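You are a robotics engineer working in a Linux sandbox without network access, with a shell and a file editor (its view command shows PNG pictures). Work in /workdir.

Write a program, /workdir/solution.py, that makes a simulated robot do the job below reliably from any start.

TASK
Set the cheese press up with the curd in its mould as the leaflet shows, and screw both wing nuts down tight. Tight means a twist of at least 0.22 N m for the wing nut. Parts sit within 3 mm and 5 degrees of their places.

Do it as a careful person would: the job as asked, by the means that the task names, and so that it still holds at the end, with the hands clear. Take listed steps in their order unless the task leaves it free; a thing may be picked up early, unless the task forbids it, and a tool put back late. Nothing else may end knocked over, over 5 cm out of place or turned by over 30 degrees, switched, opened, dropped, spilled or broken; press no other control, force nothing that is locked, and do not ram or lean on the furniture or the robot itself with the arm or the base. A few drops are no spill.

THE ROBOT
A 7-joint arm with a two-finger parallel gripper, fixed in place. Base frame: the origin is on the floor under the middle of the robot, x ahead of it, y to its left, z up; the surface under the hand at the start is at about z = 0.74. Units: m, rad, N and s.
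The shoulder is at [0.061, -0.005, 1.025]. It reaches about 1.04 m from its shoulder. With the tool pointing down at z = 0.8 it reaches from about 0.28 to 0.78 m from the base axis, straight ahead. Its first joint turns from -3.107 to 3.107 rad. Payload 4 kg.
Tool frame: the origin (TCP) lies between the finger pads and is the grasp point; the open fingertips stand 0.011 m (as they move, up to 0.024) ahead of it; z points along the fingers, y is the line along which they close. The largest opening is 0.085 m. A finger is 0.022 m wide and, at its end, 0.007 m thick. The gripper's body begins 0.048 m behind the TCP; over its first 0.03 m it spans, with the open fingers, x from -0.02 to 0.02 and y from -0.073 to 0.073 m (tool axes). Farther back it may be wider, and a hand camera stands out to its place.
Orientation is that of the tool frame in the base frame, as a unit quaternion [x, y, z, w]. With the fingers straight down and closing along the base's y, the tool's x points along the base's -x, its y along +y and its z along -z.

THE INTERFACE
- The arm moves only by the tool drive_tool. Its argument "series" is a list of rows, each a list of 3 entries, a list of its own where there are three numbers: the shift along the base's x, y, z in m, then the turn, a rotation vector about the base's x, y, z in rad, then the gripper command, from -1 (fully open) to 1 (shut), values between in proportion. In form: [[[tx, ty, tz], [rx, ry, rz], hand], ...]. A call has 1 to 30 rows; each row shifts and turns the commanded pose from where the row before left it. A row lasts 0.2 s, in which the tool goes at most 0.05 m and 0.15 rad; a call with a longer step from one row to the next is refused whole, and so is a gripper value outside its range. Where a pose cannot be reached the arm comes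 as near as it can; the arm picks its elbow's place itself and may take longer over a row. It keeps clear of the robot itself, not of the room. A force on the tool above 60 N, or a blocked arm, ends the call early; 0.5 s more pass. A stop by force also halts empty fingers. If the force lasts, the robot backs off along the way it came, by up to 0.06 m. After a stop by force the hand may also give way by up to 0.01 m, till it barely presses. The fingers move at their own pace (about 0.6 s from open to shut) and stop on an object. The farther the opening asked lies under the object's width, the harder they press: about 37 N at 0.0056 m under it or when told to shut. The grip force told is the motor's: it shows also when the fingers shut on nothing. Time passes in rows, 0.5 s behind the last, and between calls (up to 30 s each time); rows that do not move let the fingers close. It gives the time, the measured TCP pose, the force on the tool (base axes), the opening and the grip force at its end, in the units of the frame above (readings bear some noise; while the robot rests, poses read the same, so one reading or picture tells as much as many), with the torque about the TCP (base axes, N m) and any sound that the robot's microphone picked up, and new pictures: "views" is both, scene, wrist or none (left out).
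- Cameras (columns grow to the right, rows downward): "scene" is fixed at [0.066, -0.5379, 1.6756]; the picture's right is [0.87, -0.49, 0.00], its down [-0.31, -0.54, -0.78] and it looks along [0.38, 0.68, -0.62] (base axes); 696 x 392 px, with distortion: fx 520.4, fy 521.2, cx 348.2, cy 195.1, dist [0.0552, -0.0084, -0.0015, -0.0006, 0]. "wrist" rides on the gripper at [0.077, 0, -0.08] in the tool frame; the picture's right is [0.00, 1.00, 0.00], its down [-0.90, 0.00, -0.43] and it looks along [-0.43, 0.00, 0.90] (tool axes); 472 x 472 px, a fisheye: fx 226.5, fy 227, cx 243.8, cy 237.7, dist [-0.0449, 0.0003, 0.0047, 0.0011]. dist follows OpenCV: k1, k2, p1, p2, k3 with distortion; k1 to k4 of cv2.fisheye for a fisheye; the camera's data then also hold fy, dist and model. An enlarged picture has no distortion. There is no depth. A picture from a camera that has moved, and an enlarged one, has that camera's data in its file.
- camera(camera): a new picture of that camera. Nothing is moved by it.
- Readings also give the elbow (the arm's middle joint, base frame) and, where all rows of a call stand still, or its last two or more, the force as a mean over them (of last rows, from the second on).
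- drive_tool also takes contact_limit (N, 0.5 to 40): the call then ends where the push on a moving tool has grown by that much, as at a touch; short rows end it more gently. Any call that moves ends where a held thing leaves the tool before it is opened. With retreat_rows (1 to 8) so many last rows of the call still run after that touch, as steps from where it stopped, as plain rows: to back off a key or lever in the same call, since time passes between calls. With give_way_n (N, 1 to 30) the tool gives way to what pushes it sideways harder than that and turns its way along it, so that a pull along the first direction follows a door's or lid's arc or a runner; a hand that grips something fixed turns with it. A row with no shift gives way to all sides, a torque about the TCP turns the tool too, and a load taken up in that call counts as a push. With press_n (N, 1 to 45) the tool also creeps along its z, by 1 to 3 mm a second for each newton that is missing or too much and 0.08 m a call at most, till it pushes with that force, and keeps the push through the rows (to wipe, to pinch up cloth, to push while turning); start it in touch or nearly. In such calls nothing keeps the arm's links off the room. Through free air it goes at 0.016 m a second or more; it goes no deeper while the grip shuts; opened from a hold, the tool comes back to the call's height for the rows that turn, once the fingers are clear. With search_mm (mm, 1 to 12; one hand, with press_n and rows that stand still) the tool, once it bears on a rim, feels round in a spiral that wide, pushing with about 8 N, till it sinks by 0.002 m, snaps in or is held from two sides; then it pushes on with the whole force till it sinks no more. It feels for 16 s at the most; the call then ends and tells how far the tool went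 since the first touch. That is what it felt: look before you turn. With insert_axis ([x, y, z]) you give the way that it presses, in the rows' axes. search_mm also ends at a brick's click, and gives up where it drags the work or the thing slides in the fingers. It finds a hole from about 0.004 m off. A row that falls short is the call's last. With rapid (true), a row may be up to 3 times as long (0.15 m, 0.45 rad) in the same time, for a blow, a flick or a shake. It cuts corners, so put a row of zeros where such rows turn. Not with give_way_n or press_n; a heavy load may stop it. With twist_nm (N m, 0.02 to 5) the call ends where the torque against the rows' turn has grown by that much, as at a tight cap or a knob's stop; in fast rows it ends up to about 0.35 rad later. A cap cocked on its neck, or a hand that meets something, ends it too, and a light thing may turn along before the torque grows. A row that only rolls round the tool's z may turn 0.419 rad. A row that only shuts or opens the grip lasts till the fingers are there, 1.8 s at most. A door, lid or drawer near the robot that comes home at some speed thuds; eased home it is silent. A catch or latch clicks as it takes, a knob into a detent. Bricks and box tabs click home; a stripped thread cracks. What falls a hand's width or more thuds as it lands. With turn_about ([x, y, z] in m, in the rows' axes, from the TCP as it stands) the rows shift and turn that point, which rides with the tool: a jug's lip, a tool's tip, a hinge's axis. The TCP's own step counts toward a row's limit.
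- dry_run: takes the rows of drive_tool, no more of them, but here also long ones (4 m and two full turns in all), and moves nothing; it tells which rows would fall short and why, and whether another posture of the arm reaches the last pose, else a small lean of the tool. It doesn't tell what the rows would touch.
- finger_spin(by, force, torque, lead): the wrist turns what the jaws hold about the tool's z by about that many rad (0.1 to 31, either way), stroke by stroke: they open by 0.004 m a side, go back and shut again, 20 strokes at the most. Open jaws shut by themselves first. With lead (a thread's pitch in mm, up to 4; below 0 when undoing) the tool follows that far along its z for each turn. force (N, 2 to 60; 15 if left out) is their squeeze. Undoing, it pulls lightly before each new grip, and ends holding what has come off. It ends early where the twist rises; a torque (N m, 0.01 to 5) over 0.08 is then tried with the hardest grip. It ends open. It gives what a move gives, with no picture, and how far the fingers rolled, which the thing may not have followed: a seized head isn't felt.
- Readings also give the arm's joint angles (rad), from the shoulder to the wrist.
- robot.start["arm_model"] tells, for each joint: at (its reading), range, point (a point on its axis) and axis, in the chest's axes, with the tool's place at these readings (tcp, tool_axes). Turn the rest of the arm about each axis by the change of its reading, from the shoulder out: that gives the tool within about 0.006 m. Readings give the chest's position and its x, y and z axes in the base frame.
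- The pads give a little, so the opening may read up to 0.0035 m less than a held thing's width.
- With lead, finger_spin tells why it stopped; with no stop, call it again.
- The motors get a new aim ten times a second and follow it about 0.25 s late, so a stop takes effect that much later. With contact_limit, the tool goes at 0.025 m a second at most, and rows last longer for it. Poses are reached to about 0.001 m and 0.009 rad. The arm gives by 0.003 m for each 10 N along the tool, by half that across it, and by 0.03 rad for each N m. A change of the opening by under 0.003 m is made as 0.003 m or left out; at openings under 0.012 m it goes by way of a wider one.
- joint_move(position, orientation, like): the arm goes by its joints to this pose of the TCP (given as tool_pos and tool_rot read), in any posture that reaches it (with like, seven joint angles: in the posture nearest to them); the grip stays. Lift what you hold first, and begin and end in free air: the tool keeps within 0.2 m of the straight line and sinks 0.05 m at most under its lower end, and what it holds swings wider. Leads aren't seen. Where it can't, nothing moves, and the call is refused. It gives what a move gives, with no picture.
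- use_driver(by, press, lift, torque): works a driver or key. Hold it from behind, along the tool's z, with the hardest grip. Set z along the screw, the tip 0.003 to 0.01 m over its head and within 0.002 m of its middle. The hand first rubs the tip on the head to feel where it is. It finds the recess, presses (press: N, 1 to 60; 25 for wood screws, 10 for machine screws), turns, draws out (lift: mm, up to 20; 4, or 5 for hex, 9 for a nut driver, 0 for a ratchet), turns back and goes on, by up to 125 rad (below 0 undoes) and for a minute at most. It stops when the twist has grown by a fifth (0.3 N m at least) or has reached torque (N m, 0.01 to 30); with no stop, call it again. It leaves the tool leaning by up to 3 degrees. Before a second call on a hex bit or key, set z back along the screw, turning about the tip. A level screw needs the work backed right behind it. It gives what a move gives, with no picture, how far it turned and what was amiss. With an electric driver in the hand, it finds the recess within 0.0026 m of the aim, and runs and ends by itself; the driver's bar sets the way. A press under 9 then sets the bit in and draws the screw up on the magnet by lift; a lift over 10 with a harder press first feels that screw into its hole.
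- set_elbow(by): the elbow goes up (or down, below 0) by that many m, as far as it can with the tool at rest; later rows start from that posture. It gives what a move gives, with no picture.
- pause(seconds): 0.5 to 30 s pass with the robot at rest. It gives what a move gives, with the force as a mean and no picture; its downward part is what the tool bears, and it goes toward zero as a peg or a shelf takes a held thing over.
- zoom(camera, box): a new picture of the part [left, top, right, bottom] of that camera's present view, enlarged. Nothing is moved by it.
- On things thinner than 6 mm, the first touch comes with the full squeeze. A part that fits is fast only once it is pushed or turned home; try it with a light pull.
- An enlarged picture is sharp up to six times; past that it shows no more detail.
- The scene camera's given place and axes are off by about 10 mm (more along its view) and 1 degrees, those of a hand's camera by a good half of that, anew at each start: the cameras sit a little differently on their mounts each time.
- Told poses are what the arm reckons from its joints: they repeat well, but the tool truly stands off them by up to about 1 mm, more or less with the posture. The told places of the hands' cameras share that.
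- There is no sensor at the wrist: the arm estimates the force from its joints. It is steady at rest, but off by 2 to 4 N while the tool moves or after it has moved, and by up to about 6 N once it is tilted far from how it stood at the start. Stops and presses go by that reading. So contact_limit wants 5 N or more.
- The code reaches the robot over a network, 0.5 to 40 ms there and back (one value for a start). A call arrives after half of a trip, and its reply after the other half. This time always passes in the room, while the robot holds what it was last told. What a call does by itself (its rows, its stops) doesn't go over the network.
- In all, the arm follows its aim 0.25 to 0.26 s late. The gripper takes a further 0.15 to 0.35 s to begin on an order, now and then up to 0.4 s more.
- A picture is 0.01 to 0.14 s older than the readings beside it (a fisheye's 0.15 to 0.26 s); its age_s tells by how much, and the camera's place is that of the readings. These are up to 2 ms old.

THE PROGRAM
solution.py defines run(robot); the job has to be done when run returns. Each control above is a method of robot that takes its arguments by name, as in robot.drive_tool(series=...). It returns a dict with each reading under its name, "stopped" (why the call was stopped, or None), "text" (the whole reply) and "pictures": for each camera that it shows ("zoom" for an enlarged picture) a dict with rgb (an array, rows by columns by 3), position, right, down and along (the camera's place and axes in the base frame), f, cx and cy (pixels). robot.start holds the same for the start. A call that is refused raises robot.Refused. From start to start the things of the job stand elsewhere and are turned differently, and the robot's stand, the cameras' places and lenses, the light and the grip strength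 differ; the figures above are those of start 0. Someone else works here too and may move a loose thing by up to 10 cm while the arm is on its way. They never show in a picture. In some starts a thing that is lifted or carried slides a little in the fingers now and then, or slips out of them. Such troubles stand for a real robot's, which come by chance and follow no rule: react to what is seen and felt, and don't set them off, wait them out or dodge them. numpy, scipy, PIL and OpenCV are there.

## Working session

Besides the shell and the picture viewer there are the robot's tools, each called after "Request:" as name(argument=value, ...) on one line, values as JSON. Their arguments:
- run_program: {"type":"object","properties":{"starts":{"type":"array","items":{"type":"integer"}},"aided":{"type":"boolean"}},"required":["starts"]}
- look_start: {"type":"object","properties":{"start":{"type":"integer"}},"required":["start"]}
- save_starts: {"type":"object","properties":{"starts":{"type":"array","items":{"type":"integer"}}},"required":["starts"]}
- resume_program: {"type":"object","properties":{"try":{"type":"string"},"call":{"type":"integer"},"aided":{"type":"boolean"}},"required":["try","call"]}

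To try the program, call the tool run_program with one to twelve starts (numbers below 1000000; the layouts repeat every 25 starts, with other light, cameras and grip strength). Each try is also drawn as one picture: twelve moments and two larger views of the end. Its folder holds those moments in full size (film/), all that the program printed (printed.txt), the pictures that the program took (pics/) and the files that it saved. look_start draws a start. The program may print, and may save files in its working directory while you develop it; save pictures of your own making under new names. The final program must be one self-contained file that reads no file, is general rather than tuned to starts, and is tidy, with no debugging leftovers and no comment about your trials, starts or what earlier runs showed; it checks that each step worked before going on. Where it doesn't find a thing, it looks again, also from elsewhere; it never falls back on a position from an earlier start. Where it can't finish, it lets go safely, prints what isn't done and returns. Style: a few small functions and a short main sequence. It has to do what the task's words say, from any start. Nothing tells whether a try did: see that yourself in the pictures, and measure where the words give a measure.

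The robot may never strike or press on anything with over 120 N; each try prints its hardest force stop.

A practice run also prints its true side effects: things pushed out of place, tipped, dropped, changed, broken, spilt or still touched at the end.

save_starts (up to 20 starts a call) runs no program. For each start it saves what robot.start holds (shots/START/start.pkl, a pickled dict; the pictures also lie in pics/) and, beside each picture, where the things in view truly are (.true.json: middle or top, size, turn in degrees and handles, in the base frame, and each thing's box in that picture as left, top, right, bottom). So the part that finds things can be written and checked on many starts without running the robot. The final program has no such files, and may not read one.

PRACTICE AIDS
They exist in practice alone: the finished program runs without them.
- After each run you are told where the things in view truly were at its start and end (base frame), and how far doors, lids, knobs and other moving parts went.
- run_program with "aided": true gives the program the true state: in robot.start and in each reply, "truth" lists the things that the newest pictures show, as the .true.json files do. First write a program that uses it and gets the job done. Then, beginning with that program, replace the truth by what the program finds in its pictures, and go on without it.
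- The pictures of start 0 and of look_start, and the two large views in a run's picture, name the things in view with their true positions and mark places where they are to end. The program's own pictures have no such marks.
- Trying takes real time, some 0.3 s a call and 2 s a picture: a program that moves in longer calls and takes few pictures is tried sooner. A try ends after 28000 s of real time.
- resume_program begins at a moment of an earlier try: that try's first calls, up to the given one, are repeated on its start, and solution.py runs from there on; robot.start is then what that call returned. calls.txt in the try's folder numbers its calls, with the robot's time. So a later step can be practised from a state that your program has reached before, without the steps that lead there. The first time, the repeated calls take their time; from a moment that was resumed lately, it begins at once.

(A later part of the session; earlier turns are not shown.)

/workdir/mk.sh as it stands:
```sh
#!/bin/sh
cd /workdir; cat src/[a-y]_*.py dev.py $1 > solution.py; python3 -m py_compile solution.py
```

```bash
cd /workdir && sed -n 321,640p src/h_cell.py; cat dev.py
```

```text
        self.arm.grip(self.grip.wide)
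        return take

    def approach(self, part, seat):
        """Goes over the part and looks at it from far and from near; returns the hand's pose to grip it."""
        for _ in range(3):
            self.fly(self.aim_at(part, seat))
            if self.sight(part) < 0.015:
                break
        for _ in range(4):
            before, take = part.pose, self.aim_at(part, seat)
            near = shifted(backed_off(take), 0.03 * Z)
            if np.linalg.norm(self.arm.aim - near) > 0.1:
                self.fly(near)
            self.lower(near)
            if self.sight(part) < 0.006:
                return carried(part.name, before, part.pose) @ take
        raise Missed(f"the {part.name} does not stay in its place")

    def take(self, part, seat):
        """Grips the part so that it can be put in that seat."""
        take = self.approach(part, seat)
        self.lower(backed_off(take, 0.02))
        self.arm.move(take, 0.003, contact_limit=7)
        if part.name in ("washer", "nut") and not part.views:
            self.feel_for_table(take)
        self.hold, self.taken_at = squared(part, inverse(self.arm.pose) @ part.pose), self.arm.pose
        if self.arm.grip(self.grip.tight) > self.grip.width + 0.007:
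            self.let_go(self.grip.wide)
            raise self.lost(part, "is not what the fingers met")
        if part.name == "curd":
            self.grip_gently(part)
        self.held = part
        self.check_hold(fresh=True)

    def grip_gently(self, curd):
        """Grips the curd no harder than it takes to bear it, which a small lift shows."""
        for opening in self.grip.tight - np.array([0, 0.0004, 0.0008, 0.0012, 0.0016]):
            self.arm.grip(opening)
            self.arm.rest(3)
            self.arm.follow([shifted(self.arm.aim, 0.0002 * Z)])
            slips, forces = [], []
            for lift in (0.003, 0.006):
                slips.append(self.arm.move(shifted(self.taken_at, lift * Z)))
                forces += [self.arm.rest()["gripper_force"] for _ in range(5)]
            say("  gentle", opening * 1e3, self.arm.reading["width"] * 1e3, [bool(x) for x in slips], forces)
            if not any(slips) and np.mean(forces[5:]) > 0.85:
                return
            self.arm.move(self.taken_at, contact_limit=5)
            self.arm.grip(self.grip.wide)
            self.arm.move(self.taken_at)
        raise self.lost(curd, "does not stay in the fingers")

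    def feel_for_table(self, take):
        """Sets the hand's height by touch, so that the fingertips will close just over the table."""
        self.arm.move(shifted(take, -0.01 * Z), 0.001, contact_limit=5)
        advance = (fingertip(self.arm.opening) - fingertip(self.grip.width)) * take[2, 2]
        rise = self.arm.pose[2, 3] + advance + 0.0007 - take[2, 3]
        self.arm.move(shifted(take, np.clip(rise, -0.004, 0.002) * Z), 0.002, contact_limit=7)

    def pressing(self):
        """Whether the fingers press on something; the light grip on the curd shows only in a mean."""
        forces = [self.arm.reading["gripper_force"]]
        if forces[0] < 5:
            forces = [self.arm.rest()["gripper_force"] for _ in range(5)]
        return self.arm.reading["width"] > 0.002 and np.mean(forces) > 0.6

    def check_hold(self, views=None, fresh=False):
        """Measures how the part sits in the fingers, where it may have slid unless the grip is fresh; notices if it is gone."""
        part = self.held
        views = views or [self.eye.look(apply(self.arm.pose, self.hold[:3, 3]), min(part.size + 0.025, 0.07))]
        tool, slides = views[0].tool, (0,) if fresh else (0, 0.003, 0.006, 0.01, 0.015)
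        pose, score = in_fingers(part.name, tool @ self.hold, views, [self.press], slides)
        self.score = score
        if not (part.name == "curd" and score > 0.3 or self.pressing()):
            self.held = None
            raise self.lost(part, "has left the fingers")
        if score > 0.3:
            part.pose, self.hold = pose, inverse(tool) @ pose
        elif not fresh:
            self.set_down()
            raise Missed(f"the {part.name} does not sit well in the fingers")

    def let_go(self, opening):
        self.held = None
        self.arm.grip(opening)
        self.arm.move(backed_off(self.arm.aim, 0.035), 0.01)

    def set_down(self, spot=None):
        """Puts what the fingers hold on that spot of the table, or back where it came from."""
        part = self.held
        goal = self.taken_at if spot is None else self.plan_put(part, inverse(self.hold), self.grip, spot)[1]
        if np.linalg.norm(self.arm.aim - goal) > 0.02:
            self.fly(goal)
            self.arm.follow([pulled_in(pose) for pose in route(self.arm.aim, goal, 0.005)], contact_limit=5)
        part.pose = goal @ self.hold
        if part.views:
            self.loose.remove(part)
        self.let_go(self.grip.free)

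    # ------------------------------------------------------------ seating a part

    def line_up(self, part, side):
        """Looks at the held part and the press together; returns the hand's pose that would seat it."""
        self.arm.rest()
        pose = self.arm.pose @ self.hold
        spots = [(-POST_X, 0, 0), (POST_X, 0, 0)] if part.name == "bar" else [(0, 0, 0)]
        views = [self.eye.look(apply(pose, spot), 0.04 if part.name == "bar" else part.size + 0.025) for spot in spots]
        self.check_hold(views)
        press = fitted(self.press.shape, self.press.pose, views, [0.002, 0.002, 0.0012, 0.001, 0.001, 0.005],
                       (0.002, 0.001, 0.0006), [part])
        self.press_score = agreement(self.press.shape, press, views, [part])
        if self.press_score < self.least_score:
            self.set_down()
            self.follow_press()
            raise Missed("the press was not where it had been")
        return carried(part.name, part.pose, press @ inverse(self.press.pose) @ self.seat(part.name, side)) @ views[0].tool

    def put(self, part, side):
        """Carries the held part to its seat, lowers it in and lets go."""
        entry = SEATS[part.name][1]
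        price, goal = self.plan_put(part, inverse(self.hold), self.grip, self.seat(part.name, side))
        if price > 2 * CRASH:
            self.set_down()
            raise Missed(f"the {part.name} cannot be put in as it is held")
        self.fly(goal)
        goal = self.line_up(part, side)
        for attempt in range(4):
            self.lower(shifted(goal, (entry + 0.008) * Z))
            goal = self.line_up(part, side)
            self.arm.move(shifted(goal, (entry + 0.004) * Z), 0.003)
            clutter, low = Clutter(self.room, [self.press], goal[:3, 3]), shifted(goal, 0.0003 * Z)
            while clutter.gaps(hand_shape(self.arm.reading["width"]), low)[1:].min() < 0.001:
                low = shifted(low, 0.001 * Z)
            if self.arm.move(low, 0.002, contact_limit=6) and part.name == "curd":
                continue
            if self.arm.pose[2, 3] > low[2, 3] + 0.002 and attempt:
                self.arm.follow([self.arm.aim] * 2, press_n=6, search_mm=3, insert_axis=[0, 0, -1])
                self.arm.aim = self.arm.pose
            if self.arm.pose[2, 3] < low[2, 3] + 0.002:
                return self.let_go(self.grip.free)
        self.barred.append(goal)
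        self.set_down()
        raise Missed(f"the {part.name} does not go into its seat")

    def inspect(self, part, seat):
        """Looks at a part on the press from two heights, and measures both."""
        before = inverse(self.press.pose)
        part.pose = carried(part.name, part.pose, seat) @ part.pose
        part.views = [self.eye.look(seat[:3, 3] + 0.015 * Z, part.size + 0.02)]
        insist(self.rise)
        part.views.append(self.eye.look(self.press.place + 0.06 * Z, 0.11))
        self.track_press(part.views, [part])
        guesses = [(0.05 * bool(rise), shifted(self.press.pose @ before @ part.pose, rise * Z)) for rise in (0, -0.006, 0.006)]
        part.pose = best_fit(part.shape, guesses, part.views, ON_THE_PRESS, 0.002, [self.press])
        self.score = match_score(part.name, part.pose, part.views, [self.press])
        if self.score < 0.7 * sure(part.name):
            raise self.lost(part, "is not on the press")

    def join(self, part):
        """From here on the part counts as a piece of the press."""
        within = inverse(self.press.pose) @ part.pose
        self.centres[part.name] = within[:3, 3]
        self.loose.remove(part)
        self.last = self.steps.pop(0), within, self.press.shape
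        height = TIGHT if part.name == "nut" else SEATS[part.name][0]
        upright = carried(part.name, within, frame(np.r_[within[:2, 3], height])) @ within
        self.press.shape = self.press.shape + [Placed(solid, upright) for solid in part.shape]

    def check_last(self, views):
        """A part that fell may have knocked the dish or the empty mould from its seat; then that step is to be done again."""
        if self.last and self.last[0][0] in ("dish", "mould"):
            step, within, shape = self.last
            part, under = Part(step[0], self.press.pose @ within), copy(self.press)
            under.shape = shape
            part.pose = best_fit(part.shape, [(0, part.pose)], views, ON_THE_PRESS, 0.002, [under])
            if agreement(part.shape, part.pose, views, [under]) < 0.4 or not sits(part, self.seat(*step)):
                self.press, self.last, self.steps = under, None, [step] + self.steps
                raise Missed(f"the {part.name} has left its seat")

    # ------------------------------------------------------------ screwing

    def plan_strokes(self, boss):
        """The hand's pose at a yaw with the fork round the boss, and the yaw at which strokes best end."""
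        def fork(yaw, lean):
            return hand_pose(boss, yaw, lean_toward(bearing(boss), lean)) @ frame((0.007 - fingertip(FORK)) * Z)

        clutter, shape, best = Clutter(self.room, [], boss), hand_shape(0.06) + WRIST, (np.inf, 0, 0)
        for lean in np.radians([0, 3, 6, 9, 12, 15, -4, -8]):
            prices = np.array([strain(fork(yaw, lean)) + clutter.price(shape, fork(yaw, lean)) for yaw in ALL_ROUND])
            for end, yaw in enumerate(ALL_ROUND):
                swept = np.roll(prices, 1 - end)[ALL_ROUND < np.pi + PLAY + 0.45]
                best = min(best, (swept.max() + swept.mean() + 100 * lean ** 2, lean, yaw))
        self.price = best
        return lambda yaw: fork(yaw, best[1]), best[2]

    def stroke(self, fork, yaw, end):
        """Turns the fork toward the end; returns the yaw it got to, and whether the nut held firm there.

        The arm's sense of twist is noisy, so each stop is put to the test by a slow, harder push.
        """
        self.arm.grip(FORK)
        while yaw > end:
            if not self.arm.follow([fork(at) for at in np.linspace(yaw, end, int((yaw - end) / 0.13) + 2)[1:]], twist_nm=0.3):
                return end, False
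            yaw = end + 2 + wrap(lean_and_yaw(self.arm.pose)[1] - end - 2)
            self.arm.follow([fork(yaw + 0.12)] * 2)
            why = self.arm.follow([fork(yaw + by) for by in np.arange(0.1, -0.35, -0.02)], twist_nm=0.45)
            yaw += wrap(lean_and_yaw(self.arm.pose)[1] - yaw)
            if "torque" in (why or ""):
                self.arm.follow([fork(yaw + by) for by in (-0.03, -0.06, -0.06, 0.0, 0.12)])
                return yaw, True
        return yaw, False

    def run_down(self, nut, side):
        """Turns the nut, half a turn a stroke, with the fingers as a fork round its boss; returns whether it holds firm."""
        fork, end = self.plan_strokes(apply(self.press.pose, [side * POST_X, 0, POST_TOP]))
        start = end + PLAY + (np.arctan2(nut.pose[1, 0], nut.pose[0, 0]) - end - PLAY) % np.pi
        self.arm.grip(0.06)
        self.fly(fork(start))
        self.lower(fork(start))
        for _ in range(15):
            yaw, firm = self.stroke(fork, start, end)
            self.arm.grip(0.06)
            start = yaw + PLAY + np.pi
            nut.pose = frame(nut.place, start * Z)
            if firm:
                break
            self.drive([fork(at) for at in np.linspace(yaw, start, 30)])
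        self.arm.move(backed_off(self.arm.aim, 0.035), 0.01)
        return firm

    def screw(self, nut, side):
        """Screws the nut down until it both holds firm and is seen to sit on its washer."""
        for _ in range(3):
            firm = self.run_down(nut, side)
            self.inspect(nut, self.press.pose @ frame([side * POST_X, 0, TIGHT]))
            rise = nut.place[2] - TABLE - TIGHT
            if firm and rise < 0.0035:
                return
            if not firm and rise > 0.005:
                self.take(nut, self.seat("nut", side))
                raise Missed("the nut does not take the thread")
        raise Trouble("the nut does not get tight")

    # ------------------------------------------------------------ whole steps

    def fetch(self, name, side):
        """Takes a part of that name, unless it has fallen into its seat. One that lies awkwardly is first laid otherwise."""
        for last in (False, False, False, True):
            part, seat = self.choose(name, side), self.seat(name, side)
            if sits(part, seat):
                return part
            spot = None if last else self.better_spot(part, seat)
            if spot is None:
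                self.take(part, seat)
                return part
            self.take(part, spot)
            self.set_down(spot)

    def install(self):
        """Brings the next part to its place."""
        name, side = self.steps[0]
        part = self.held or self.fetch(name, side)
        if self.held:
            self.put(part, side)
            self.inspect(part, self.seat(name, side))
            if not sits(part, self.seat(name, side)):
                raise self.lost(part, "does not sit right")
        if name == "nut":
            self.screw(part, side)
        self.join(part)

    def withdraw(self):
        """Sets down what is still held, and takes the hand up and away."""
        if self.held:
            self.set_down()
        self.rise()


def insist(step):
    """Does a step, trying again after a mishap."""
    for _ in range(12):
        try:
            return step()
        except Missed as miss:
            print(f"{miss}; trying again")
    raise Trouble("the same step failed again and again")


def run(robot):
    cell = Cell(robot)
    try:
        insist(cell.survey)
        while cell.steps:
            insist(cell.install)
        print("The press is set up and both wing nuts are tight.")
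    except Trouble as trouble:
        print(f"Stopped: {trouble}. Not done: {', '.join(name for name, _ in cell.steps)}.")
    try:
        cell.withdraw()
    except Trouble as trouble:
        print(f"The hand could not be taken away: {trouble}.")


# ================================================================ development wrapper
import pickle, traceback, time
np.set_printoptions(precision=1, suppress=True, linewidth=200)
NAMES={'press base':'base','whey dish':'dish','cheese mould':'mould','curd':'curd','follower disc':'follower','pusher block':'pusher','press bar':'bar','thick washer':'washer','wing nut':'nut','curd board':'board'}
HEIGHT={'base':.152,'dish':.022,'mould':.06,'curd':.038,'follower':.036,'pusher':.036,'bar':.018,'washer':.008,'board':.008,'nut':.023}
LOG=[]; LINES=[]; STATE={'n':0,'joined':[],'truth':[],'stack':[]}
def say(*a): LINES.append('%3d '%STATE['n']+' '.join(('%.2f'%x if isinstance(x,float) else str(x)) for x in a))
class Spy:
    def __init__(s,r): s.r=r; s.start=r.start; s.Refused=r.Refused
    def __getattr__(s,name):
        def call(**k):
            out=getattr(s.r,name)(**k); STATE['n']+=1
            if out.get('truth') and name in('zoom','camera'): STATE['truth']=out['truth']
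            if out.get('stopped') or 'out of reach' in out['text']: say('   STOP',name,out.get('stopped') or [l for l in out['text'].split('\n') if 'out of reach' in l][0][40:],out.get('wrist_force'),out.get('wrist_torque'))
            if k.get('search_mm'): say('   SEARCH',out['text'][:400].replace('\n',' | '))
            if name in('zoom','camera'):
                c=STATE['cell']
                LOG.append(dict(n=STATE['n'],pic=list(out['pictures'].values())[0],truth=out.get('truth'),stack=list(STATE['stack']),width=c.arm.reading['width'],offset=c.eye.offset,tool=c.arm.pose,q=c.arm.reading['joint angles'],
                    press=c.press and (c.press.pose,len(c.press.shape),list(STATE['joined'])),loose=[(p.name,p.pose) for p in c.loose],held=c.held and (c.held.name,c.hold)))
            return out
        return call
def err(part,pose=None):
    pose=part.pose if pose is None else pose
    c=apply(pose,HEIGHT[part.name]/2*Z); T=[t for t in STATE['truth'] if NAMES.get(t['name'])==part.name]
    if not T: return ''
    t=min(T,key=lambda t:np.linalg.norm(t['centre']-c))
    return 'err %s tilt %.0f/%.0f'%((c-t['centre'])*1e3,np.degrees(np.arccos(min(1,pose[2,2]))),t['tilt'])
def watch(name,after=None):
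    f=getattr(Cell,name)
    def g(self,*a,**k):
        STATE['cell']=self; STATE['stack'].append(name+''.join(' '+getattr(x,'name',x) for x in a[:1] if isinstance(x,(str,Part))))
        try: out=f(self,*a,**k)
        except Trouble as e:
            if not hasattr(e,'told'): e.told=1; say('!!',name,e,getattr(self,'score',''),scores(),[(t['centre'],t['tilt']) for t in STATE['truth'] if NAMES.get(t['name'],'?') in str(e)])
            raise
        finally: STATE['stack'].pop()
        if after: after(self,out,*a)
        return out
    setattr(Cell,name,g)
def deg(T): return np.degrees(np.arccos(-T[2,2])),np.degrees(wrap(lean_and_yaw(T)[1]-bearing(T[:3,3])))
_find=find
def find(*a,**k):
    out=_find(*a,**k); STATE.setdefault('scores',[]).append('%s %.2f'%(a[0],out[0])); return out
_fallen=find_fallen
def find_fallen(*a,**k):
    t=time.process_time(); out=_fallen(*a,**k); STATE.setdefault('scores',[]).append('fallen %.2f (%.0f s)'%(out[0],time.process_time()-t)); return out
def scores(): return ' '.join(STATE.pop('scores',[]))
watch('survey',lambda c,o:say('survey',scores(),'room',len(c.room),'mount',c.eye.mount[:3,3]*1e3,c.eye.offset[:3,3]*1e3,turn_of(c.eye.offset)*1e3))
watch('plan_take',lambda c,o,p,*a:STATE['stack'][-1].startswith('take') and say('  plan',p.name,'price',float(o[0]),o[1] is not None and 'take %.0f/%.0f'%deg(o[1])+' w %.0f'%(o[2].width*1e3)))
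watch('better_spot',lambda c,o,p,s:o is not None and say('  RELAY',o[:3,3]*100,'up %.1f'%o[2,2]))
watch('search',lambda c,o,*a:say('FOUND',o.name,'odd' if o.views else 'usual',scores(),o.place*1e3,err(o)))
watch('choose',lambda c,o,*a:say('choose',o.name,scores(),err(o))); watch('set_down',lambda c,o,*a:say('set down'))
watch('sight',lambda c,o,p,*a:say('  sight',scores(),'moved %.1f'%(o*1e3),err(p)))
watch('take',lambda c,o,p,s:say('  took w %.1f g %.1f'%(c.arm.reading['width']*1e3,c.arm.reading['gripper_force']),np.array(c.arm.reading['joint angles'])))
_hold=Cell.check_hold
def check_hold(c,*a,**k):
    h=c.hold; _hold(c,*a,**k); say('  hold',float(c.score),'slid',(c.hold-h)[:3,3]*1e3,np.degrees(turn_of(c.hold@inverse(h))),err(c.held))
Cell.check_hold=check_hold; watch('check_hold')
watch('line_up',lambda c,o,p,s:say('  line',float(c.press_score),(o-c.arm.pose)[:3,3]*1e3,np.degrees(turn_of(o@inverse(c.arm.pose)))))
watch('put',lambda c,o,p,*a:say('  put %.0f/%.0f'%deg(c.arm.aim),np.array(c.arm.reading['joint angles'])))
watch('follow_press',lambda c,o:say('  follow',float(c.press_score),scores(),err(c.press)))
watch('feel_for_table',lambda c,o,t:say('  felt %.1f'%((c.arm.pose-t)[2,3]*1e3)))
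watch('stroke',lambda c,o,f,y,e:(o[1] or o[0]!=e) and say('  stroke',float(y-e),float(o[0]-e),o[1]))
watch('run_down',lambda c,o,*a:say('  ran down',o,[(t['centre'],t['yaw']) for t in STATE['truth'] if t['name'] in('wing nut','press base')]))
watch('inspect',lambda c,o,p,s:say('  seat',float(c.score),float(off_colour(p.name,p.pose,p.views)),(p.place-s[:3,3])*1e3,err(p),'press',err(c.press)))
watch('plan_strokes',lambda c,o,b:say('strokes',np.array(c.price),'r %.3f'%np.hypot(*b[:2])))
watch('regroup',lambda c,o:say('regroup',np.array(c.arm.reading['joint angles'])))
watch('join',lambda c,o,p:STATE['joined'].append((p.name,c.press.shape[-1].pose))); watch('check_last',lambda c,o,v:STATE['joined'].__setitem__(slice(10-len(c.steps),None),[])); watch('screw'); watch('install')
_run=run
def run(robot):
    t=time.process_time()
    try: _run(Spy(robot))
    except Trouble as e: print('GAVE UP',e)
    except Exception: say(traceback.format_exc()); print(traceback.format_exc()[-300:])
    open('log.txt','w').write('\n'.join(LINES)+'\n'); pickle.dump(dict(log=LOG,room=STATE['cell'].room),open('log.pkl','wb'))
    print('cpu %.0f'%(time.process_time()-t))
```

```bash
cd /workdir && cp -r src src_045 && cat ed.py lib.py chaos.py mkc.sh; awk 'length>120' src/*.py | wc -l; awk 'length>130' src/*.py | wc -l; grep -n 'raw' *.py | cut -c1-100 | head -20; python3 -m pyflakes --version; python3 -m black --version
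```

```text
def sub(f,*pairs):
    s=open('/workdir/'+f).read()
    for a,b in zip(pairs[::2],pairs[1::2]):
        assert a in s,(f,a)
        s=s.replace(a,b)
    open('/workdir/'+f,'w').write(s)
def between(f,a,b,new):
    s=open('/workdir/'+f).read(); i=s.index(a); j=s.index(b,i) if b else len(s)
    open('/workdir/'+f,'w').write(s[:i]+new+s[j:])
import glob,pickle,time,sys,os
for _f in sorted(glob.glob('/workdir/src/[a-y]_*.py')): exec(compile(open(_f).read(),_f,'exec'))
from mont import mont
np.set_printoptions(precision=2,suppress=True,linewidth=170)
NAMES={'press base':'base','whey dish':'dish','cheese mould':'mould','curd':'curd','follower disc':'follower','pusher block':'pusher','press bar':'bar','thick washer':'washer','wing nut':'nut','curd board':'board'}
HEIGHT={'base':.152,'dish':.022,'mould':.06,'curd':.038,'follower':.036,'pusher':.036,'bar':.018,'washer':.008,'board':.008}
def true_poses(truth):
    out=[]
    for t in truth:
        k=NAMES.get(t['name'])
        if not k: continue
        c=np.array(t['centre']); yaw=np.radians(t['yaw'])
        if k=='nut': P=frame(c,yaw*Z)@frame(turn=np.pi/2*X)@frame(-.0115*Z)
        else: P=frame(c-HEIGHT[k]/2*Z,yaw*Z)
        out.append((k,P))
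    return out
def load(s):
    L=pickle.load(open(f'/workdir/data/{s}.pkl','rb'))
    import lay
    T=true_poses(L['truth'])
    if not any(k=='board' for k,_ in T):
        T+=[x for x in true_poses(lay.things(s%25)) if x[0]=='board']
    return L,T
def overlay(view,items,others=(),scale=1,crop=None):
    im=view.raw['rgb'][...,::-1].copy()
    if scale!=1: im=cv2.resize(im,None,fx=scale,fy=scale,interpolation=cv2.INTER_CUBIC)
    for shape,pose in items:
        e=visible_edges(shape,pose,view,others)
        for u in view.pixels(apply(pose,e[:,:3])): cv2.circle(im,tuple(int(round(((a+.5)*scale-.5)*16)) for a in u),12,(0,255,0),-1,cv2.LINE_AA,4)
    return im
def getlog(run):
    L=pickle.load(open(glob.glob(f'/workdir/runs/{run}*/log.pkl')[0],'rb'))['log']
    return L
MOUNT = frame([0.0769, 0, -0.081], -0.4451 * Y) @ frame(turn=np.pi / 2 * Z)
def view_of(e,later=None):
    l=later or e
    if 'offset' in e: return View(e['pic'],l['offset'],e['tool'],e['width'])
    return View(e['pic'],inverse(MOUNT)@l['mount'],told_camera(e['pic'])@inverse(MOUNT),e['width'])
def after(L,e):
    return L[min(len(L)-1,[x['n'] for x in L].index(e['n'])+1)]

# ---- practice drops
DROP=set(DROPS.split()); _put=Cell.put; RNG=[None]; DONE=set()
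def put(c,part,side):
    if RNG[0] is None: RNG[0]=np.random.default_rng(int(abs(c.press.place[0])*1e7))
    r=RNG[0]
    if part.name in DROP and (part.name,side) not in DONE:
        DONE.add((part.name,side))
        goal=c.plan_put(part,inverse(c.hold),c.grip,c.seat(part.name,side))[1]; way=c.low_way(goal)
        d=np.array([np.linalg.norm((p-goal)[:2,3]) for p in way]); want=r.choice([r.uniform(0,.03),r.uniform(.03,.12),r.uniform(.12,.2)],p=PLACES)
        k=max(8,int(np.argmax(d<=want))); c.drive(way[:k+1]); lean=r.uniform(0,LEAN)*(part.name not in('dish','bar'))
        sh=hand_shape(.07)+WRIST; cl=c.clutter(part,c.arm.aim[:3,3])
        for _ in range(20):
            g=shifted(nudged(c.arm.aim,np.r_[0,0,0,lean*heading(r.uniform(0,7))]),.012*lean*Z)
            if strain(g)<1 and cl.gaps(sh,g).min()>.006 and g[2,2]<-.5: c.arm.move(g); break
        c.arm.grip(min(.085,c.grip.width+.02)); c.arm.rest(1); c.arm.move(backed_off(c.arm.aim,.04)); c.arm.grip(c.grip.tight)
        say('CHAOS',part.name,'d %.0f h %.0f'%(d[k]*1e3,(c.arm.aim[2,3]-TABLE-.04)*1e3)); c.check_hold()
    return _put(c,part,side)
Cell.put=put
#!/bin/sh
# mkc.sh "parts" lean places
cd /workdir; echo "DROPS='$1'; LEAN=${2:-0.9}; PLACES=${3:-[.2,.4,.4]}" > /tmp/c.py; cat chaos.py >> /tmp/c.py; ./mk.sh /tmp/c.py
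48
11
dims3.py:8:    v.raw['rgb']=(255*(v.raw['rgb']/255.)**.55).astype(np.uint8); ims.append(F.pic(0,1)[1
e41.py:285:between(f,'    def screw(','    def withdraw','''    def screw(self, nut, side):
e43.py:2:between('src/e_fit.py','def visible_edges','def drawn','''def in_sight(points, view, others
exp.py:12:    def keep(k,v): L.setdefault(k,[]).append(v.raw)
fing.py:17:        v.raw=None; F.add(pads(w),'d',np.eye(4),'z',v,M,run,'j',(),True); n+=1
lib.py:25:    im=view.raw['rgb'][...,::-1].copy()
solution.py:258:    """A convex outline, drawn out between two levels of a frame of its own."""
solution.py:390:        self.raw = picture
solution.py:467:def drawn(edges, pose, view):
solution.py:478:    pixels, across, scale = drawn(edges, pose, view)
solution.py:492:    """Finds the small changes, each of about its spread, that lay drawn edges on th
solution.py:527:        pixels, across, scale = drawn(visible_edges(shape, pose, view, others), pose
solution.py:1187:        """Draws the hand back toward the robot, into a posture that leaves all joi
solution.py:1687:    def withdraw(self):
solution.py:1714:        cell.withdraw()
t10.py:7:        im=v.raw['rgb'][...,::-1]; A=np.float32([[200/s,0,200-c[0]*200/s],[0,200/s,200-c[1]
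t12.py:17:            u=best.pixels(P[:3,3][None]+[0,0,.015])[0]; row.setdefault(k,[]).append(cv2.re
t14.py:4:    e=[x for x in L if x['n']==n][0]; nx=after(L,e); v=view_of(e); v.raw['rgb']=(255*(v.raw
t14.py:15:        ims.append(cv2.resize(cv2.getRectSubPix(v.raw['rgb'][...,::-1].copy(),(160,160),tu
t21.py:6:    print(e['n'],w,v.raw['rgb'].shape,v.focal)
python3.13: No module named pyflakes
python3.13: No module named black
```

```bash
cd /workdir && awk 'length>120 {print FILENAME":"FNR": "$0}' src/*.py
```

```text
src/c_shapes.py:9:     return np.c_[start + np.outer((np.arange(count) + 0.5) / count, way), np.tile(way / np.linalg.norm(way), (count, 1))]
src/c_shapes.py:47:         return np.hypot(np.hypot(points[..., 0], points[..., 1]) - self.radius, points[..., 2] - self.height) - self.section
src/c_shapes.py:114:                (side * 0.06, -0.085), (side * 0.005, -0.085)], -0.017, 0.017, frame(turn=np.ones(3) * 2 * np.pi / 3 ** 1.5)))]
src/c_shapes.py:121:     return [block((0.0108, 0.011), (side * (half + 0.00155), side * (half + 0.0066)), (tip - 0.0378, tip - 0.004)) for side in (-1, 1)]
src/c_shapes.py:142:     "bar": [block((-0.092, 0.092), (-0.015, 0.015), (0, 0.018))] + [Tube(0.0047, 0, 0.018, x=x) for x in (-POST_X, POST_X)],
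src/d_view.py:18:     return np.array([[picture["f"], 0, picture["cx"]], [0, picture["fy"], picture["cy"]], [0, 0, 1]]), np.array(picture["dist"])
src/d_view.py:72:         box = np.clip([max(u[0], u[3]), max(v[0], v[1]), min(u[1], u[2]), min(v[2], v[3])], 0, len(self.lens["rgb"]) - 1)
src/e_fit.py:67:             return np.vstack([view.pixels(apply(pose, some[:, :3])) for (_, pose, view), some in zip(scene(trial * spread), edges)])
src/e_fit.py:71:             seen = [nearest_edges(some, pose, view, reach) for (_, pose, view), some in zip(scene(changes * spread), edges)]
src/e_fit.py:75:             changes += np.linalg.solve(slopes * weight @ slopes.T + np.eye(len(spread)), slopes @ (weight * gaps) - changes)
src/e_fit.py:113:     fits = [(doubt, fitted(shape, guess, views, spread, np.geomspace(reach, 0.0005, 4), others, axes)) for doubt, guess in guesses]
src/f_find.py:7: WING_FACES = np.array([(x * side, y, z) for x, z in ((0.013, 0.011), (0.016, 0.017)) for y in (-0.002, 0.002) for side in (-1, 1)])
src/f_find.py:33:     """A thing at a pose. One that does not rest on the table in its usual way keeps the views that showed how it lies."""
src/f_find.py:76:     """The cells of the chart at which an outline shows best, from the best down: score, cell and the stencil's number."""
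src/f_find.py:77:     spectrum, best, which = fft.fft2(lines.astype(np.complex64)), np.full(lines.shape, -1, np.float32), np.zeros(lines.shape, int)
src/f_find.py:81:     return ranked((best[at], at, which[at]) for at in zip(*np.nonzero(allowed & (best == ndimage.maximum_filter(best, 11)))))
src/f_find.py:149:                if all(distance(other.shape, other.pose, pose[:3, 3] + 0.005 * Z) > 0.006 for other in others if other.name != "board")]
src/f_find.py:162:     """The part turned every way about its middle: for each tilt, the poses and their outlines as an eye above sees them."""
src/f_find.py:203:         allowed = (ndimage.uniform_filter(alike * 1.0, int(part.size / CELL)) > 0.2) & (np.linalg.norm(tile, axis=2) < 0.07)
src/f_find.py:219:         yield ranked((agreement(part.shape, trial, views) - 5 * unsupported(part, trial, others), trial) for trial in trials)[0][1]
src/f_find.py:225:     return abs(min([points[:, 2].min() - TABLE] + [distance(other.shape, other.pose, points).min() for other in others]))
src/f_find.py:229:     """Only its bore and the seam of its cap tell the pusher's ends apart. Of two like ends, the upper or nearer is the top."""
src/f_find.py:233:     return max(ways, key=lambda way: way[:3, 2] @ (Z - 0.3 * heading(bearing(pose[:3, 3])))) if part.name in TWO_SIDED else pose
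src/f_find.py:270:     guesses = [guess for hint in list(leading(hints, part, 8))[:32] for guess in in_depth(part, *hint[1:], views, others)]
src/f_find.py:306:     return sample(fine / np.sqrt(cv2.GaussianBlur(fine ** 2, (0, 0), 5) + 1e-5), pixels) * (np.linalg.norm(slopes, axis=-1) < 1.6)
src/f_find.py:367:     guesses = [(0.02 * bool(slide) + 0.12 * bool(pitch), frame(pads - slide * Z, pitch * tool[:3, 1]) @ shifted(pose, -pads))
src/g_plan.py:65:     upright = [(4 * pitch ** 2 - 2 * min(pitch, 0) * (name != "nut"), own @ pitched_grasp(grip.width, grip.height, pitch), grip)
src/g_plan.py:73:     """Grasps from all sides, with the fingertips more or less far past the part's axis; the bar's are across its thickness."""
src/g_plan.py:77:     return [(5 - 400 * depth, hand_pose(height * Z, turn, lean_toward(turn, pitch)) @ frame((depth - fingertip(GRIPS[grip].width)) * Z),
src/g_plan.py:78:              GRIPS[grip]) for grip, height, turn in RESCUES.get(name, []) for depth in (0.009, 0.005, 0.002) for pitch in wrap(ALL_ROUND)]
src/g_plan.py:129:         return ((np.maximum(0.016 - gaps, 0) / 0.008) ** 2).sum() + CRASH * (gaps < 0.001).sum() + 15 * failures + trodden
src/g_plan.py:144:     """The poses, set as low as these points of the hand allow: over the floor, and over the press where they pass it."""
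src/g_plan.py:149:     return [shifted(pose, (height - pose[2, 3]) * Z) for pose, height in zip(poses, ndimage.maximum_filter1d(heights, 3))]
src/h_cell.py:134:         self.fly(hand_pose(SHOULDER + (far - 0.035) * heading(direction) + 0.045 * Z, direction, lean_toward(direction, 0.445)))
src/h_cell.py:194:         self.places = [np.r_[part.place[:2], TABLE] for part in self.loose if part.name in ("pusher", "follower", "bar", "mould", "dish")]
src/h_cell.py:221:             places = [place for place in level_grid(self.press.place + 0.003 * Z, 0.45, 0.1).reshape(-1, 3) if in_the_open(place, views, self.room)]
src/h_cell.py:245:                 pose = best_fit(part.shape, [(0, part.pose)], showing(part.views, part.name, part.pose) + [view], ANYHOW, 0.002, others)
src/h_cell.py:305:         """A free spot on the table from which a fallen part, or a nut that lies awkwardly, is easier to put on; or None."""
src/h_cell.py:307:         rests += [[frame(turn=yaw * Z) for yaw in (ALL_ROUND[:12:2] if part.name in TURNS else [0])]] if part.views else []
src/h_cell.py:312:                 choices = sorted(((self.plan_take(part, seat, spot)[0], spot) for spot in spots), key=lambda choice: choice[0])
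src/h_cell.py:313:                 best = least([best] + [(price + self.plan_take(part, spot)[0] / 4, spot) for price, spot in choices[:3]])
src/h_cell.py:389:         """Measures how the part sits in the fingers, where it may have slid unless the grip is fresh; notices if it is gone."""
src/h_cell.py:437:         return carried(part.name, part.pose, press @ inverse(self.press.pose) @ self.seat(part.name, side)) @ views[0].tool
src/h_cell.py:474:         guesses = [(0.05 * bool(rise), shifted(self.press.pose @ before @ part.pose, rise * Z)) for rise in (0, -0.006, 0.006)]
src/h_cell.py:491:         """A part that fell may have knocked the dish or the empty mould from its seat; then that step is to be done again."""
src/h_cell.py:524:             if not self.arm.follow([fork(at) for at in np.linspace(yaw, end, int((yaw - end) / 0.13) + 2)[1:]], twist_nm=0.3):
src/h_cell.py:536:         """Turns the nut, half a turn a stroke, with the fingers as a fork round its boss; returns whether it holds firm."""
src/h_cell.py:569:         """Takes a part of that name, unless it has fallen into its seat. One that lies awkwardly is first laid otherwise."""
```

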